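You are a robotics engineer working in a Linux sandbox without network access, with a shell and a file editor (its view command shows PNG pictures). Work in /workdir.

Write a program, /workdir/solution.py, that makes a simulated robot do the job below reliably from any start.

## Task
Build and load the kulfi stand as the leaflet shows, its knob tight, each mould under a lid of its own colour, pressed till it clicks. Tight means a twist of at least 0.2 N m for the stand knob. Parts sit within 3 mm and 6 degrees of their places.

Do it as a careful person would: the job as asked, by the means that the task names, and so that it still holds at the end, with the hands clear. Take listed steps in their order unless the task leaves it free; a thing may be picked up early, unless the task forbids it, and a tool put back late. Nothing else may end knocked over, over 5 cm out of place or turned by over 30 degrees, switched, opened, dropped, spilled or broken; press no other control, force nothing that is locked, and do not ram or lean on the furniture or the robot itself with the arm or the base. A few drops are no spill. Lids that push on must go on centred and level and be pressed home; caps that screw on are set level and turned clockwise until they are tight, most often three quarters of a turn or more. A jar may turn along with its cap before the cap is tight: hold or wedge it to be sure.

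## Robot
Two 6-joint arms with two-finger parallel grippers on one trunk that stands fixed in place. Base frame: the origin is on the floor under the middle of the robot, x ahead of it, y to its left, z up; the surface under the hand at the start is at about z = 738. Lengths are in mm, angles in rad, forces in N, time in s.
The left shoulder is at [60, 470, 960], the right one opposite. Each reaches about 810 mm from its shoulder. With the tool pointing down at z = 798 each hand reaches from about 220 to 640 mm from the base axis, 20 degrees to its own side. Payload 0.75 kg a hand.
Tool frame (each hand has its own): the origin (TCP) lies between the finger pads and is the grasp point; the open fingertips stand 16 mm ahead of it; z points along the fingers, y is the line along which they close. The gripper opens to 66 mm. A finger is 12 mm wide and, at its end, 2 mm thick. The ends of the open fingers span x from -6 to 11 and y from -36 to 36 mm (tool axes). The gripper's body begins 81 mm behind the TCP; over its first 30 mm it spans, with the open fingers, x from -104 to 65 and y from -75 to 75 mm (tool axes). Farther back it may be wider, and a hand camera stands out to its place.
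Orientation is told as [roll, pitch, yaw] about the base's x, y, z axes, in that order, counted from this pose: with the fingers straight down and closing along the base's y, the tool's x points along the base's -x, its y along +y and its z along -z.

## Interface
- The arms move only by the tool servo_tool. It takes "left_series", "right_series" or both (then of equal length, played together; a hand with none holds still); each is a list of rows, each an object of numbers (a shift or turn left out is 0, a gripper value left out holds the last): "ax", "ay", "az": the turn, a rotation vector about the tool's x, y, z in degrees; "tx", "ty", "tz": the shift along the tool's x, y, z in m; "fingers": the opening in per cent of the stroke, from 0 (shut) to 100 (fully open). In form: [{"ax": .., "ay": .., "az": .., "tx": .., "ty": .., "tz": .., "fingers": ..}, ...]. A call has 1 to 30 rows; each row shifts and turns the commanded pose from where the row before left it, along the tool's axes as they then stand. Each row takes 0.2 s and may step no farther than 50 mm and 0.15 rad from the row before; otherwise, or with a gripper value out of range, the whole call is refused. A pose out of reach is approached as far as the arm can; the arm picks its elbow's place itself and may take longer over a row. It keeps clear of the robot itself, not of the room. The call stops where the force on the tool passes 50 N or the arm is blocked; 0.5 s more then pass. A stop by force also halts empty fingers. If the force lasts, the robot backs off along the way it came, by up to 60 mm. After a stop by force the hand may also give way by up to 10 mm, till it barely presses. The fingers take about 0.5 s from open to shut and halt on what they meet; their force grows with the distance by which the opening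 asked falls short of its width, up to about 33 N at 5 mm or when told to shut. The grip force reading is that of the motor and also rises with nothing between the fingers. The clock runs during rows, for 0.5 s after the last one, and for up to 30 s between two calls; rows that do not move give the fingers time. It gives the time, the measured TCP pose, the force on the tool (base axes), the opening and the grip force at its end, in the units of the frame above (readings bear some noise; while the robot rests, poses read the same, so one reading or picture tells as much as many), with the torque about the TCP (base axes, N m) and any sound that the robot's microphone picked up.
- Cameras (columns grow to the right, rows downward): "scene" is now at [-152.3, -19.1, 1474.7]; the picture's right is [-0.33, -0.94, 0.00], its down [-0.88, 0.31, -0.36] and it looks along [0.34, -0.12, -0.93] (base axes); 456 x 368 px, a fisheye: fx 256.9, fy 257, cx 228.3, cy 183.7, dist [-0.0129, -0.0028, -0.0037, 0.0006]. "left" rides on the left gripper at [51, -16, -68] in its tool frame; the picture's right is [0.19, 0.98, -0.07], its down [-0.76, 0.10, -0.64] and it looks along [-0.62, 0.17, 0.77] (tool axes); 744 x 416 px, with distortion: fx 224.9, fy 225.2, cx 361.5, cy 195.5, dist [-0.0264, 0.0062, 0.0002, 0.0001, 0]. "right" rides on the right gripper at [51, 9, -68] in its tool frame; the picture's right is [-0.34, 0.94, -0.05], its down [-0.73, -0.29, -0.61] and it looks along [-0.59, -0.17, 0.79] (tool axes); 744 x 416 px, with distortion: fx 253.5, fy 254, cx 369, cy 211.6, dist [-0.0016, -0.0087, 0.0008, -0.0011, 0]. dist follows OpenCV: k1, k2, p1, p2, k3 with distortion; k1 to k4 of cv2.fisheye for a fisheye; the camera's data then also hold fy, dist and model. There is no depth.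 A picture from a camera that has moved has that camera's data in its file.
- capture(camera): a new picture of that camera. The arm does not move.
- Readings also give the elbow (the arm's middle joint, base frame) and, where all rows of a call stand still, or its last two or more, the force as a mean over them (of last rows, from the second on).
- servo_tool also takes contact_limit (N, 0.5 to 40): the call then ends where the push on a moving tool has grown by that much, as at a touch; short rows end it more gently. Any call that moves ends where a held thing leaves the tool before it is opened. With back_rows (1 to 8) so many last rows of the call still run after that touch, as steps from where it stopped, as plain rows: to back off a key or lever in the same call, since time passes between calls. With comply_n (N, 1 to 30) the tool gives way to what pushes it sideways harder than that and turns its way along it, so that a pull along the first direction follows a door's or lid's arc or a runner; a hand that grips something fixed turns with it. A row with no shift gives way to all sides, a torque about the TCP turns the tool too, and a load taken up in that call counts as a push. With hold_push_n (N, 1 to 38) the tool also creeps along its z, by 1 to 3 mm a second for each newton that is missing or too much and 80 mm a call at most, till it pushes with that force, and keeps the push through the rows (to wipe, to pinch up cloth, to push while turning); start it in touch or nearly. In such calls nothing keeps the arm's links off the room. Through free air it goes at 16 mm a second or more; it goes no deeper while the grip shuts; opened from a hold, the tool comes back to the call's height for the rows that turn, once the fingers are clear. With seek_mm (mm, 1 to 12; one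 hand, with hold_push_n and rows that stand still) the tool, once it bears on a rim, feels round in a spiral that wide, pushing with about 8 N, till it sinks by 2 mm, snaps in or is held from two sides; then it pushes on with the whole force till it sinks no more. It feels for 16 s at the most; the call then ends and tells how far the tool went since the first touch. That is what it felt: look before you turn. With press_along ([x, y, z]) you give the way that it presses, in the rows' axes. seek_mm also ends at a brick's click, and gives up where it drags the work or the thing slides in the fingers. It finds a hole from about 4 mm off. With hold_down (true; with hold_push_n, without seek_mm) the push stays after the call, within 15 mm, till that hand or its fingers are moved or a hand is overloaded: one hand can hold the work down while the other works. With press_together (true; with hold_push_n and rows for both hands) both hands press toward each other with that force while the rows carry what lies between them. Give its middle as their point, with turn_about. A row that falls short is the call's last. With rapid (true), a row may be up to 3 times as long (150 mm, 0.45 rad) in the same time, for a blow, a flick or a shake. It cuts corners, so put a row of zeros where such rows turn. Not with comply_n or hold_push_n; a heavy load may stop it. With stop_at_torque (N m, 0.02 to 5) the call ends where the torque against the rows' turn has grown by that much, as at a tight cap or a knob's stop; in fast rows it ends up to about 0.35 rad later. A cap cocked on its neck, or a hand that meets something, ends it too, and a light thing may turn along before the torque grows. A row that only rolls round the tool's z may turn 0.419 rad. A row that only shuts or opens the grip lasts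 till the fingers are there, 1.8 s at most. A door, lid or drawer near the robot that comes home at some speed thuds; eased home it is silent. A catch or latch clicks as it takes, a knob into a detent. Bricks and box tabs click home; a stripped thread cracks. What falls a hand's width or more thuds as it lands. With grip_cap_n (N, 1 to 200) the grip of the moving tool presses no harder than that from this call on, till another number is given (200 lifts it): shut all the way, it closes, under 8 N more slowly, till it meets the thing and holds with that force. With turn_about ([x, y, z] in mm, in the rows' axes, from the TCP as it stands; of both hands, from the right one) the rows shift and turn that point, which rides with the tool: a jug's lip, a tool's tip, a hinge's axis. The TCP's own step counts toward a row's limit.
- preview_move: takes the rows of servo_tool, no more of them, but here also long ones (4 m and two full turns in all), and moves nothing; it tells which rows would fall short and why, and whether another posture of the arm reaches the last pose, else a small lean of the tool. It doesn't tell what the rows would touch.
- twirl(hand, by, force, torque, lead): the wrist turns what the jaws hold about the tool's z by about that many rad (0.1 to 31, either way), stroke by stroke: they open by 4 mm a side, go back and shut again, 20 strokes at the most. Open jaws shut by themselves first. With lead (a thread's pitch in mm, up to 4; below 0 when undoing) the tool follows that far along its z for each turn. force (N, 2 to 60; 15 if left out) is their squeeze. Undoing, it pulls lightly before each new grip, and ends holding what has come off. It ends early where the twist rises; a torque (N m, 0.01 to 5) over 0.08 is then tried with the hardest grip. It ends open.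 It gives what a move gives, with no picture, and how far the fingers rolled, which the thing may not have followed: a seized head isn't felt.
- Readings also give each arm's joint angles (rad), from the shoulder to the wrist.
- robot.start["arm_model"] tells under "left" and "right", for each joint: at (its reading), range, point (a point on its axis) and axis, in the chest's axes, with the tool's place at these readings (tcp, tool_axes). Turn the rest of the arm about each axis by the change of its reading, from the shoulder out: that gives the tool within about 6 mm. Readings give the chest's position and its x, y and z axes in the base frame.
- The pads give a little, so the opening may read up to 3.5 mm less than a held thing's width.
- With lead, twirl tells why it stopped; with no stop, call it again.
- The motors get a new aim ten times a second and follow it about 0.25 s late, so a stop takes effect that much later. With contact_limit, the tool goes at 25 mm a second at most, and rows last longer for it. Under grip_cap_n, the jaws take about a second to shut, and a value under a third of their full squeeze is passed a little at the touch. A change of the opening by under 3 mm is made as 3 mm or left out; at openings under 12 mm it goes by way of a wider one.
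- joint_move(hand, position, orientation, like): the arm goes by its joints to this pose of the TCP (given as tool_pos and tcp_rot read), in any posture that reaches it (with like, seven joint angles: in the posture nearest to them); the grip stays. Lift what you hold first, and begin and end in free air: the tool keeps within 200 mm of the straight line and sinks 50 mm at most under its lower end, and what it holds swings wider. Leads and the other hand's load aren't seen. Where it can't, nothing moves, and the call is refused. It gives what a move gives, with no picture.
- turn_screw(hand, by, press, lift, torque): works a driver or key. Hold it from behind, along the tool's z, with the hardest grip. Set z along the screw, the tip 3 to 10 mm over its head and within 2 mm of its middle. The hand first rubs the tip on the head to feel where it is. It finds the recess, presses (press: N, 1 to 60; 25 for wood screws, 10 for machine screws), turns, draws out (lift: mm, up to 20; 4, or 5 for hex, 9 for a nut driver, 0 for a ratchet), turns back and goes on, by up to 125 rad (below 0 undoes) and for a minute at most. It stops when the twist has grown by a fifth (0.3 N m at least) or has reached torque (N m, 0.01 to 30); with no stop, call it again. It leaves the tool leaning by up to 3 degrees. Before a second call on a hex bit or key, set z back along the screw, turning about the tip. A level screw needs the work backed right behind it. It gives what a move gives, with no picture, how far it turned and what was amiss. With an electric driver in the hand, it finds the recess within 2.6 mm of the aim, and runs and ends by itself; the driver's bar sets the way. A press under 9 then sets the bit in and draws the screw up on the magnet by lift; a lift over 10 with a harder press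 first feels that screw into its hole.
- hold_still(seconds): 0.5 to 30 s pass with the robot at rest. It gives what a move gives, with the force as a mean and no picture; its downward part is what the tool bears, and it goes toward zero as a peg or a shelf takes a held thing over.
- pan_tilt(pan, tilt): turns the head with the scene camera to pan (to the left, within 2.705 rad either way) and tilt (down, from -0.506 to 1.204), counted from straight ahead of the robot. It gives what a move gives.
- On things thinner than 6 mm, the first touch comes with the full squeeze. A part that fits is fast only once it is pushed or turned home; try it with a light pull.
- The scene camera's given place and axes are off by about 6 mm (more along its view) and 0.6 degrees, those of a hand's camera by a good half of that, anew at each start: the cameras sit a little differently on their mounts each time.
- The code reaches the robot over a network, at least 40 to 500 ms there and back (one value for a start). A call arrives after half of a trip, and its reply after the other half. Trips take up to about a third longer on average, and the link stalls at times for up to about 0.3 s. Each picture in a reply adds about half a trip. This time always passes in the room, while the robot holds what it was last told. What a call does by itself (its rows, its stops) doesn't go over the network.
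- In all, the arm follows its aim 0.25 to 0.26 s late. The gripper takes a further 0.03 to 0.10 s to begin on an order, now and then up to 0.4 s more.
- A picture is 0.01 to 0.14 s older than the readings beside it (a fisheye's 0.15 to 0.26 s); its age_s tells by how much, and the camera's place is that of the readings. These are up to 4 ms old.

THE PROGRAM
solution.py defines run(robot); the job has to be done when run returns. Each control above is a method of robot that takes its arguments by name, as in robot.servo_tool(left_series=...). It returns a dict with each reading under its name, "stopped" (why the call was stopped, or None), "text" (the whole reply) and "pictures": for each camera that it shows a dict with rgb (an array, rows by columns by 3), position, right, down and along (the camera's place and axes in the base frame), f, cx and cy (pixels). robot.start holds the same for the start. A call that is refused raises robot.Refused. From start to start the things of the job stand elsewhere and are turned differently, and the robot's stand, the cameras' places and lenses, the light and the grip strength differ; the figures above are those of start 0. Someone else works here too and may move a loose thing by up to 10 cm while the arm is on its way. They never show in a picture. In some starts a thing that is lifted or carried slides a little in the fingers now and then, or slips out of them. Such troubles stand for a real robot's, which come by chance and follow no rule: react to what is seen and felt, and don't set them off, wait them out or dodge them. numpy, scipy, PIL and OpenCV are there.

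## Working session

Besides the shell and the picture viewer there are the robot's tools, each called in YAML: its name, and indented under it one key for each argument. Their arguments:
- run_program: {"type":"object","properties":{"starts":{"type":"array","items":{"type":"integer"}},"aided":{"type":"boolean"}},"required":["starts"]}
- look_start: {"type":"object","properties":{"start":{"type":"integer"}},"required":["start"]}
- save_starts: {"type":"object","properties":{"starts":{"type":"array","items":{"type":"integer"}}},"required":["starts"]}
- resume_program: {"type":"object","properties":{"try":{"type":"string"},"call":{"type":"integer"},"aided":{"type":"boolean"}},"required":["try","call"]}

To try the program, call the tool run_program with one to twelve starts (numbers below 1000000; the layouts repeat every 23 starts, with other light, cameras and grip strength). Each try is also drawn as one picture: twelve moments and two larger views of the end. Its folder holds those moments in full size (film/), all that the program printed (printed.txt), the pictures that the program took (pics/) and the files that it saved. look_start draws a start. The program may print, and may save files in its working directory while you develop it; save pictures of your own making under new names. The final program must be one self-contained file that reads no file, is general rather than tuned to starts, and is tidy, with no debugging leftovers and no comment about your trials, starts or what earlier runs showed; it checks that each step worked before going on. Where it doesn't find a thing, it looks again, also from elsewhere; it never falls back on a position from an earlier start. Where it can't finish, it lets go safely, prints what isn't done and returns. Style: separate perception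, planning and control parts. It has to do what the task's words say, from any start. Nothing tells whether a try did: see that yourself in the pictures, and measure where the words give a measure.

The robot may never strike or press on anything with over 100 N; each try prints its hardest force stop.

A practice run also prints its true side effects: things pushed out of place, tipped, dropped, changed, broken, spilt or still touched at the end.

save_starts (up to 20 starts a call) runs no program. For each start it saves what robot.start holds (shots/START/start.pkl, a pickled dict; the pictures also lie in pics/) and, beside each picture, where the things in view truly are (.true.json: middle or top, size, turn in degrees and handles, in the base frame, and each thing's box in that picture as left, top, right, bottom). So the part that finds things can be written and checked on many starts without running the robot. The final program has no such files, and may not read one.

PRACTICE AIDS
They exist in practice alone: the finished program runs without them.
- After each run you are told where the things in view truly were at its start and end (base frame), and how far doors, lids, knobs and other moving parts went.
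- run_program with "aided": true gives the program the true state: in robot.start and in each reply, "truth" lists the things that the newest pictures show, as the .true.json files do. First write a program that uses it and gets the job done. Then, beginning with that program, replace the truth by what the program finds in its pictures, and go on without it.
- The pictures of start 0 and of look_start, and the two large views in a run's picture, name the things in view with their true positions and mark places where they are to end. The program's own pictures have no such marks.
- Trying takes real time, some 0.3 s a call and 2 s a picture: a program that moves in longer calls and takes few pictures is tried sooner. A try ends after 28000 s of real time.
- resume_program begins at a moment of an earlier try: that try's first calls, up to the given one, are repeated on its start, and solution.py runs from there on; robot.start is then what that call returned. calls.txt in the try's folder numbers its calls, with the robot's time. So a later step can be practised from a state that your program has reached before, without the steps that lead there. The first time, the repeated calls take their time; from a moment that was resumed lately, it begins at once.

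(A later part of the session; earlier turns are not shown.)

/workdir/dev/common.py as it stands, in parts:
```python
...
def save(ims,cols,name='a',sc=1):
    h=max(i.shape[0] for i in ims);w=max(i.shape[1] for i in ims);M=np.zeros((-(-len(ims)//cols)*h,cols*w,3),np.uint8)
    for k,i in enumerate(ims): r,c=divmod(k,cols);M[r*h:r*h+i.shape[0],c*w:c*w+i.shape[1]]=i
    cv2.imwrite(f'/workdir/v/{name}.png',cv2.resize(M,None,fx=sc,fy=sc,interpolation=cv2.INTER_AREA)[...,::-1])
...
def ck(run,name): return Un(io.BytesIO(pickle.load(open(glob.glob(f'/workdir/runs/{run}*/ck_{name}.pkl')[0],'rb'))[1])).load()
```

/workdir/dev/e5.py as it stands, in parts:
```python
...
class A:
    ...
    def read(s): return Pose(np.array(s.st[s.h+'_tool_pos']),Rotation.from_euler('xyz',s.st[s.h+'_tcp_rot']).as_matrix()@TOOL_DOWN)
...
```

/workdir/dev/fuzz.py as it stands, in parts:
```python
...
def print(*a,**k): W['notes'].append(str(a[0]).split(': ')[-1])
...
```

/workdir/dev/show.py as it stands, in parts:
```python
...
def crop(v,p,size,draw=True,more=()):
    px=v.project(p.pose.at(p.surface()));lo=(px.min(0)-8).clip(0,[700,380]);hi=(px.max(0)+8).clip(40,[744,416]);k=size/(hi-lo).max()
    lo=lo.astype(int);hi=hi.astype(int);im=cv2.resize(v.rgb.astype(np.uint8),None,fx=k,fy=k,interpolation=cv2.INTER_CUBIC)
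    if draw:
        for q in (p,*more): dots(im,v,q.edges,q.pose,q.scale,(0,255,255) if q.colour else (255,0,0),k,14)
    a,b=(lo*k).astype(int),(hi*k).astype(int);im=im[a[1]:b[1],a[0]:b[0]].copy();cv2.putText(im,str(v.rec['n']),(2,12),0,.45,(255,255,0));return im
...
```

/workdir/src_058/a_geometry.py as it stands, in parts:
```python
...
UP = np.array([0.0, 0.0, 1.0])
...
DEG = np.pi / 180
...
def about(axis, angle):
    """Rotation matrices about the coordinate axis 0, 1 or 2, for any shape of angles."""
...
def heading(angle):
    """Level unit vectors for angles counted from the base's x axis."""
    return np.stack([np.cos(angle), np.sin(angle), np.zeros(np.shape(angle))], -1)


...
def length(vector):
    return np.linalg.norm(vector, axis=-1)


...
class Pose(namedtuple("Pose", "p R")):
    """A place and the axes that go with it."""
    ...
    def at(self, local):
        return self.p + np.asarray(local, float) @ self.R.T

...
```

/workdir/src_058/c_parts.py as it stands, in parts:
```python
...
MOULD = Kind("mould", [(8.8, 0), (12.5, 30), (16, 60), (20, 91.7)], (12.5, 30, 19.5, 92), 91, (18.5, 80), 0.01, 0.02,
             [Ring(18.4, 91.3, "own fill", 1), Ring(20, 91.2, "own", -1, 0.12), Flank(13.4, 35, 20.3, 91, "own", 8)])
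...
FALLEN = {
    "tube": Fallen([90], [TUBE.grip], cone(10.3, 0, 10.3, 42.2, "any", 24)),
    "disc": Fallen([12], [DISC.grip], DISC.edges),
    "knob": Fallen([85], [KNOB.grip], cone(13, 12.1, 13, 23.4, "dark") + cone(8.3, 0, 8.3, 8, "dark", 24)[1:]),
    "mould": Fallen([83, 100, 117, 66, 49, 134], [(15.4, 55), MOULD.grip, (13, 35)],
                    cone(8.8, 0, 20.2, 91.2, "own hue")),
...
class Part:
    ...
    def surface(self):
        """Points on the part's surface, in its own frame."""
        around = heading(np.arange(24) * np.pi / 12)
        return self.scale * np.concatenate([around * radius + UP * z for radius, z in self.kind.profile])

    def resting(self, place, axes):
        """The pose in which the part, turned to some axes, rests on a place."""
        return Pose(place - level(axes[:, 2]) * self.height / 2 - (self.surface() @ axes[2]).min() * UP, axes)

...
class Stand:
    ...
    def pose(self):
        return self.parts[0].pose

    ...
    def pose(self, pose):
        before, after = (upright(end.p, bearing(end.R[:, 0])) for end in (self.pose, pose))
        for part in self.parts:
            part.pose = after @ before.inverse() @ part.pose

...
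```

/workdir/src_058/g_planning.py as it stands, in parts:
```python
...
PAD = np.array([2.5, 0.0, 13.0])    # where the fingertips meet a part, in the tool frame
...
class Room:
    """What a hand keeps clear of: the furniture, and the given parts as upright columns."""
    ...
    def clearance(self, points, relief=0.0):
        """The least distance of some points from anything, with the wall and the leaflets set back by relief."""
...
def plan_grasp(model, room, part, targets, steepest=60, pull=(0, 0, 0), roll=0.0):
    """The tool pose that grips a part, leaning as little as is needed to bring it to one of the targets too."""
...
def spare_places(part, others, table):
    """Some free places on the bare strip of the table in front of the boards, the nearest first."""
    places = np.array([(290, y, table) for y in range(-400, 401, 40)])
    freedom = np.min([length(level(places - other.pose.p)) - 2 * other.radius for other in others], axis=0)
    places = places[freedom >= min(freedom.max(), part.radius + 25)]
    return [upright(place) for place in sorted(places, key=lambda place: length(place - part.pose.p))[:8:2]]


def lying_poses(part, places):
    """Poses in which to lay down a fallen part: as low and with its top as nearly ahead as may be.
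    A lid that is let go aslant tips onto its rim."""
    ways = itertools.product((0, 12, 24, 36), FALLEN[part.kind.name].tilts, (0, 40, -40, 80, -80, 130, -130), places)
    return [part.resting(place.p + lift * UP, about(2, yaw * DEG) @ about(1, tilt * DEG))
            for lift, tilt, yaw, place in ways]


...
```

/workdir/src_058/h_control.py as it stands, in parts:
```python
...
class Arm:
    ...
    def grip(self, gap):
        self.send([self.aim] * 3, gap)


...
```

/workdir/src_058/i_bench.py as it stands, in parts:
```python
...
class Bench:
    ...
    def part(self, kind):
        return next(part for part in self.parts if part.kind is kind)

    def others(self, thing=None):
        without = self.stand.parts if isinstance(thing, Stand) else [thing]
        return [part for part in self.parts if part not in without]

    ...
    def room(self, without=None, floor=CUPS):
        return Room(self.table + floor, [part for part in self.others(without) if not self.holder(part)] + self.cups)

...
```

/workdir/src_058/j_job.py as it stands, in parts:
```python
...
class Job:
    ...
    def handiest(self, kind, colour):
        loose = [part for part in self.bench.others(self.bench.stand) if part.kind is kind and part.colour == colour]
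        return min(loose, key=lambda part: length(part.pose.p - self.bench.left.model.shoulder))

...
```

```bash
cd /workdir/dev && cat > t58.py <<'P'
exec(open("/workdir/dev/common.py").read())
import os
from multiprocessing import Pool
RUNS={int(r[-3:])%23:r for r in sorted(os.listdir('/workdir/runs')) if r[:3] in('045','050','051','052','053') and os.path.exists(f'/workdir/runs/{r}/ck_15.pkl')};RUNS=list(RUNS.values())
def topple(seed):
    global LEAFLETS
    rng=np.random.default_rng(seed);run=RUNS[seed%len(RUNS)];k=int(rng.integers(4,10));job,_=ck(run,k);b=job.bench
    p=job.handiest(MOULD,b.order[k-4]);home=p.pose.p;keep=LEAFLETS;LEAFLETS=(max(c.pose.p[0] for c in b.cups)+85,.4)
    for _ in range(999):
        a=rng.uniform(0,2*np.pi);rim=rng.random()<.4
        if rim: p.pose=Pose(home+44*p.scale*UP+5*heading(a),about(2,a)@about(1,107*DEG));obst=b.others(p)+[c for c in b.cups if length(c.pose.p-home)>20]
        else: p.pose=p.resting(home+heading(a)*rng.uniform(30,90),about(2,a+rng.normal(0,.8))@about(1,83*DEG));obst=b.others(p)+b.cups
        if Room(b.table-5,obst).clearance(p.pose.at(p.surface()))>0: break
    LEAFLETS=keep
    return job,k,p,rim
_h=hold_on
def hold_on(part,lean):
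    h=_h(part,lean);sk=part.grip[2] if len(part.grip)>2 else 0
    axes=about(0,sk*DEG)@h.R;return Pose(part.grip[1]*part.scale*UP-axes@PAD,axes)
def one(seed):
    global LEAFLETS
    LEAFLETS=(715.,.4)
    job,k,p,rim=topple(seed);b=job.bench;T=lying_poses(p,b.spare_places(p));G0=FALLEN['mould'].grips;G1=G0+[(10.6,15)]
    S=lambda s,e:[(r+e,z,x) for r,z in G1 for x in(s,-s)]
    for name,grips,steep,lx in [('now',G0,150,715),('leaf',G0,150,760),('steep',G0,175,760),('foot',G1[3:],175,760),('skew20',S(20,1.5),175,760),('skew35',S(35,4),175,760)]:
        LEAFLETS=(lx,.4)
        for p.grip in grips:
            if plan_grasp(b.left.model,b.room(p,0),p,T,steep): return name,rim
    return 'none',rim,p.at(46).round(),p.pose.R[:,2]
if __name__=='__main__':
    with Pool(2) as pool: X=pool.map(one,range(240),1)
    print(len(RUNS),Counter(x[:2] for x in X))
    for x in X:
        if x[0]=='none': print(*x)
P
time python t58.py | tail -50
```

```text
Still running in the background as job /tmp/bash_jobs.1000/751f1a272815 (pid 17513).
```

```bash
cat /tmp/bash_jobs.1000/751f1a272815/std{out,err}
```

```text
21 Counter({('now', True): 113, ('now', False): 93, ('none', False): 10, ('foot', True): 8, ('foot', False): 5, ('leaf', False): 5, ('skew20', False): 2, ('skew35', False): 2, ('skew20', True): 1, ('none', True): 1})
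none False [655. 332. 769.] [0.97 0.21 0.12]
none False [654. 290. 767.] [-0.97 -0.22  0.12]
none False [676. 281. 760.] [-0.89 -0.45  0.12]
none False [703. 368. 767.] [0.01 0.99 0.12]
none False [716. 305. 767.] [0.26 0.96 0.12]
none False [662. 291. 768.] [0.84 0.54 0.12]
none False [702. 261. 758.] [ 0.85 -0.51  0.12]
none False [686. 349. 770.] [0.3  0.94 0.12]
none False [738. 267. 751.] [ 0.18 -0.98  0.12]
none False [673. 319. 772.] [ 0.01 -0.99  0.12]
none True [747. 253. 778.] [ 0.96 -0.04 -0.29]

real	15m57.022s
user	31m38.066s
sys	0m0.217s
```

```bash
cd /workdir && grep -n "grip\[\|\.grip\b\|Room(" src/*.py | grep -v "arm.grip(" | cut -c1-170
```

```text
src/c_parts.py:47:    "tube": Fallen([90], [TUBE.grip], cone(10.3, 0, 10.3, 42.2, "any", 24)),
src/c_parts.py:48:    "disc": Fallen([12], [DISC.grip], DISC.edges),
src/c_parts.py:49:    "knob": Fallen([85], [KNOB.grip], cone(13, 12.1, 13, 23.4, "dark") + cone(8.3, 0, 8.3, 8, "dark", 24)[1:]),
src/c_parts.py:50:    "mould": Fallen([83, 100, 117, 66, 49, 134], [(15.4, 55), MOULD.grip, (13, 35)],
src/c_parts.py:61:        self.grip = kind.grip
src/f_tracking.py:79:                    0.05 * (part.kind is DISC), part.grip[1], reaches=(10, 7, 4, 3, 2, 2), slack=part.slack)
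src/g_planning.py:64:    gap = 2 * load.grip[0] * load.scale
src/g_planning.py:83:    return Pose(part.grip[1] * part.scale * UP - axes @ {"knob": ON_AXIS, "base": DEEP}.get(part.kind.name, PAD), axes)
src/g_planning.py:88:    return 2 * part.grip[0] * part.scale + 13
src/h_control.py:63:        return -4.5 < self.gap() - 2 * part.grip[0] * part.scale < 2.5
src/h_control.py:202:    above = grasp.moved(UP * (part.pose.at(part.surface()).max(axis=0) - part.at(part.grip[1]) + 10))
src/i_bench.py:42:        return Room(self.table + floor, [part for part in self.others(without) if not self.holder(part)] + self.cups)
src/j_job.py:116:            if arm := self.pick_for(part, [part.kind.grip], [seat.rest()], seat.fitting.steepest, views):
src/j_job.py:124:        grips, targets = [part.kind.grip], self.bench.spare_places(part)
src/j_job.py:136:        for arm, part.grip in itertools.product(bench.free_arms(part.pose.p), grips):
src/j_job.py:147:        planned = part.at(part.grip[1])
src/j_job.py:156:        take(arm, part, grasp.moved(part.at(part.grip[1]) - planned))
```

```bash
cd /workdir && md5sum solution.py final_058.py && wc -l solution.py && python3 -c "import ast,sys; ast.parse(open('solution.py').read()); print('parses')" && grep -nE "open\(|pickle|np\.load|imread|imwrite|\.save\(|truth|debug|dbg|TODO|XXX" solution.py | head -20; echo ---; grep -nE "^import|^from" solution.py; echo ---; grep -niE "trial|earlier run|start [0-9]|run [0-9]" solution.py | head; ls; ls runs 2>/dev/null | tail -8
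```

```text
3c8904c675e22898fe2fa9c0f0284004  solution.py
3c8904c675e22898fe2fa9c0f0284004  final_058.py
1954 solution.py
parses
---
6:import itertools
7:from collections import Counter, namedtuple
8:from contextlib import suppress
9:from functools import cache, lru_cache
11:import cv2
12:import numpy as np
13:from scipy.spatial.transform import Rotation
---
262:        """Fall per pixel along each point's outward normal; pixels is [point, trial, 2]."""
364:    trials = pixels[:, None] + model.normals[:, None] * offsets[:, None]
365:    strength = view.edge_strength(trials, model.normals, model.channels, 0.7) * view.visible(trials)
__pycache__
dev
final_058.py
mk.sh
mont.py
out.txt
pics
runs
shots
solution.py
src
src_041
src_051
src_052
src_053
src_054
src_058
src_v1
start0
tab.py
v
058_start230
059_start214
059_start217
059_start218
059_start219
059_start220
059_start222
060_start218
```

```bash
cd /workdir && ls -d */ && find . -maxdepth 2 -name "*059*" | head -20
```

```text
__pycache__/
dev/
pics/
runs/
shots/
src/
src_041/
src_051/
src_052/
src_053/
src_054/
src_058/
src_v1/
start0/
v/
./runs/059_start222
./runs/059_start220
./runs/059_start214
./runs/059_start217
./runs/059_start218
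./runs/059_start219
```

```bash
cd /workdir && ls runs/059_start214 runs/059_start214/film; for s in 214 217 218 219 220 222; do echo "== $s"; cat runs/059_start$s/printed.txt | tail -12; done; for s in 209 210 211 212 213 230; do echo "== $s"; cat runs/058_start$s/printed.txt | tail -6; done; ls runs | tail -30
```

```text
runs/059_start214:
calls.txt
film
film.png
pics
printed.txt
solution.py

runs/059_start214/film:
00_0s.png
01_51s.png
02_87s.png
03_158s.png
04_229s.png
05_362s.png
06_498s.png
07_724s.png
08_853s.png
09_1055s.png
10_1235s.png
11_1451s.png
== 214
The stand is built and loaded.
== 217
The stand is built and loaded.
== 218
Fitting the pink mould: stopped in row 9 (left hand): the held thing left the tool; the commanded pose is now the measured one.
Fitting the pink mould: the pink mould cannot be reached.
Fitting the pink mould: the pink mould cannot be reached.
Fitting the pink mould: the pink mould cannot be reached.
Fitting the pink mould: the pink mould cannot be reached.
Fitting the pink mould: the pink mould cannot be reached.
Fitting the pink mould: the pink mould cannot be reached.
Fitting the pink mould: the pink mould cannot be reached.
Fitting the pink mould: the pink mould cannot be reached.
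Fitting the pink mould: the pink mould cannot be reached.
Stopped because the pink mould could not be fitted. Not fitted: yellow mould, pink mould, yellow lid, yellow lid, pink lid, pink lid, green lid, green lid.
== 219
The stand is built and loaded.
== 220
Fitting the pink lid: it does not show on its seat.
The stand is built and loaded.
== 222
Fitting the disc: the disc did not enter its seat.
Fitting the green lid: the green lid is no longer where it was.
The stand is built and loaded.
== 209
The stand is built and loaded.
== 210
Fitting the yellow lid: the yellow lid is no longer where it was.
The stand is built and loaded.
== 211
Fitting the knob: the knob is no longer where it was.
The stand is built and loaded.
== 212
The stand is built and loaded.
== 213
The stand is built and loaded.
== 230
The stand is built and loaded.
053_start186
053_start187
053_start188
053_start189
053_start190
053_start191
054_start202
054_start203
054_start207
054_start208
054_start215
054_start216
056_start204
056_start207
056_start208
056_start215
057_start202
058_start209
058_start210
058_start211
058_start212
058_start213
058_start230
059_start214
059_start217
059_start218
059_start219
059_start220
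059_start222
060_start218
```

```bash
cd /workdir && python3 - <<'E'
from PIL import Image
ims=[Image.open(f'runs/059_start{s}/film.png') for s in (214,217,219,220,222,218)]
print([i.size for i in ims])
E
```

```text
[(1280, 1000), (1280, 1000), (1280, 1000), (1280, 1000), (1280, 1000), (1280, 1000)]
```

View /workdir/runs/059_start214/film.png

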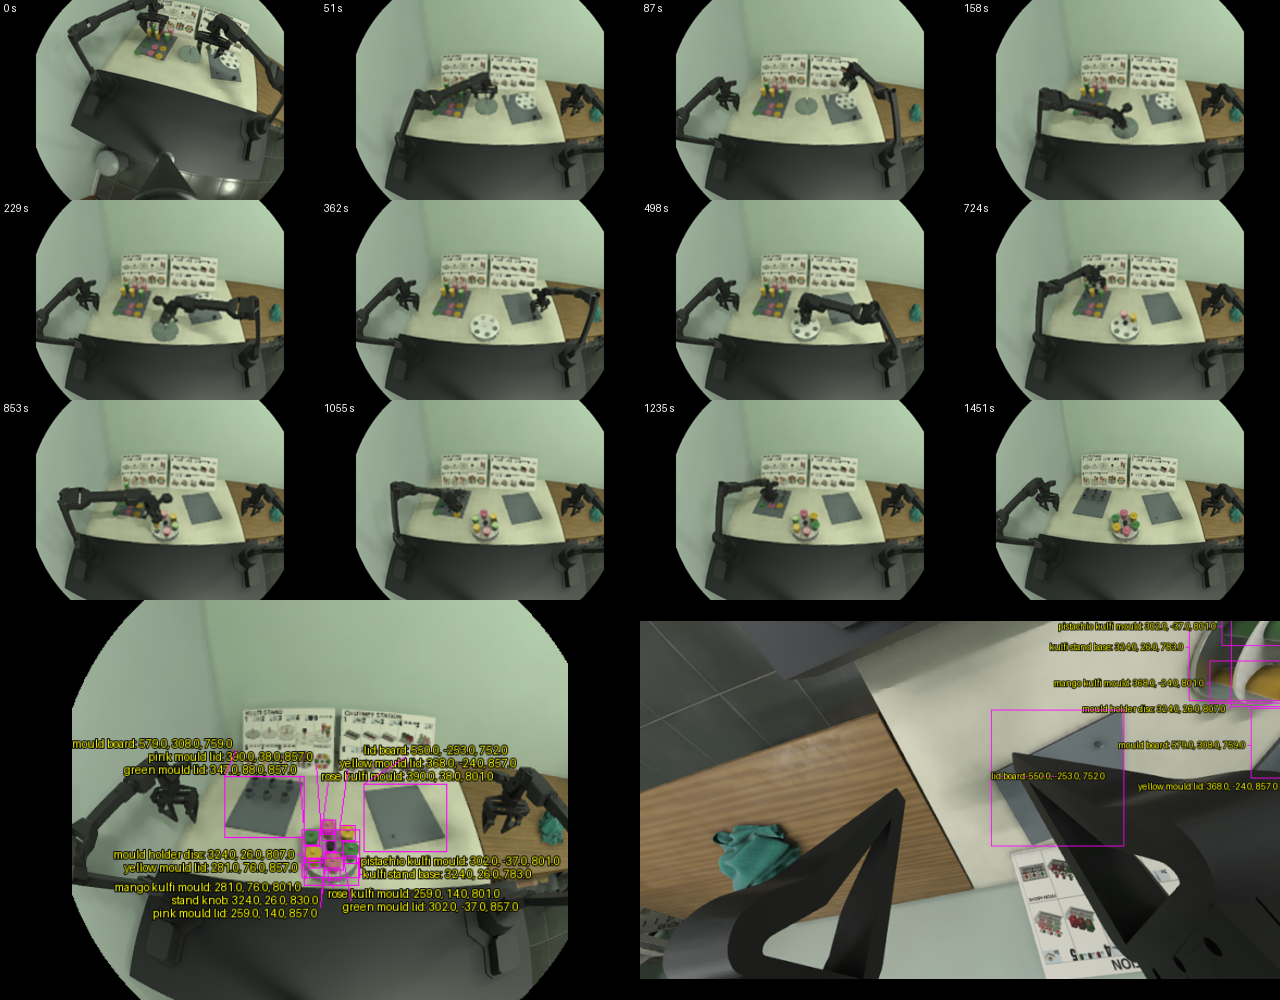

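```bash
cd /workdir && python3 - <<'E'
from PIL import Image, ImageDraw
ss=(217,219,220,222,218)
W=Image.new('RGB',(1280,1200))
for k,s in enumerate(ss):
    im=Image.open(f'runs/059_start{s}/film.png').crop((0,600,640,1000))
    ImageDraw.Draw(im).text((4,4),str(s),fill=(255,255,255))
    W.paste(im,((k%2)*640,(k//2)*400))
W.save('v/ends_059.png')
E
for d in runs/058_* runs/059_*; do md5sum $d/solution.py; done
```

```text
3c8904c675e22898fe2fa9c0f0284004  runs/058_start209/solution.py
3c8904c675e22898fe2fa9c0f0284004  runs/058_start210/solution.py
3c8904c675e22898fe2fa9c0f0284004  runs/058_start211/solution.py
3c8904c675e22898fe2fa9c0f0284004  runs/058_start212/solution.py
3c8904c675e22898fe2fa9c0f0284004  runs/058_start213/solution.py
3c8904c675e22898fe2fa9c0f0284004  runs/058_start230/solution.py
3c8904c675e22898fe2fa9c0f0284004  runs/059_start214/solution.py
3c8904c675e22898fe2fa9c0f0284004  runs/059_start217/solution.py
3c8904c675e22898fe2fa9c0f0284004  runs/059_start218/solution.py
3c8904c675e22898fe2fa9c0f0284004  runs/059_start219/solution.py
3c8904c675e22898fe2fa9c0f0284004  runs/059_start220/solution.py
3c8904c675e22898fe2fa9c0f0284004  runs/059_start222/solution.py
```

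View /workdir/v/ends_059.png

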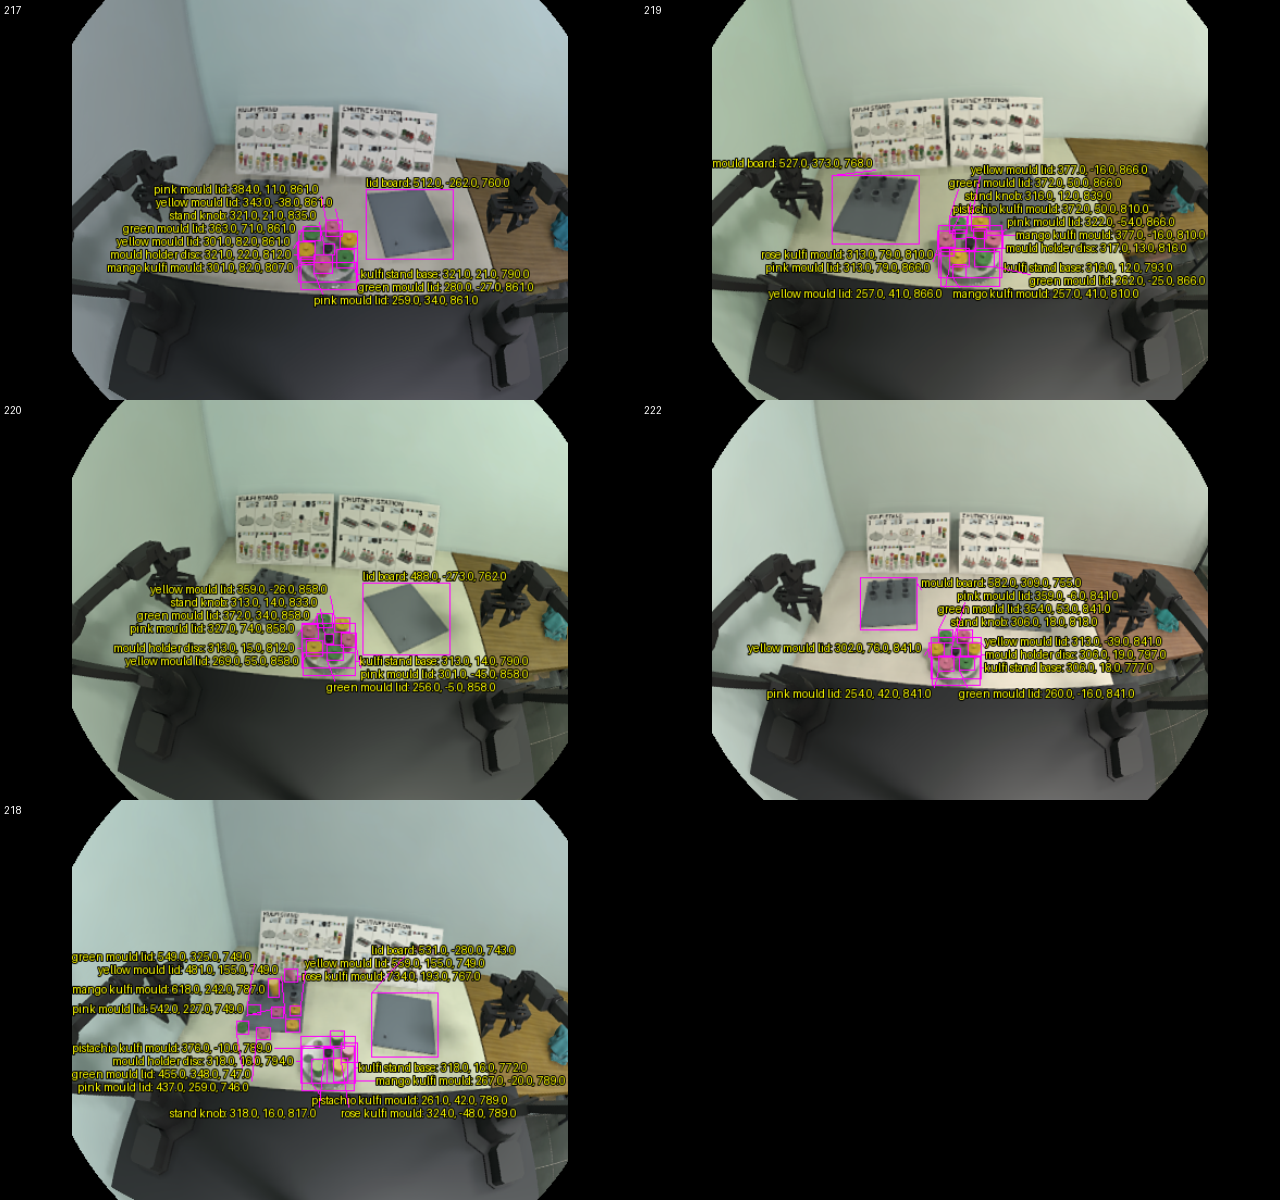

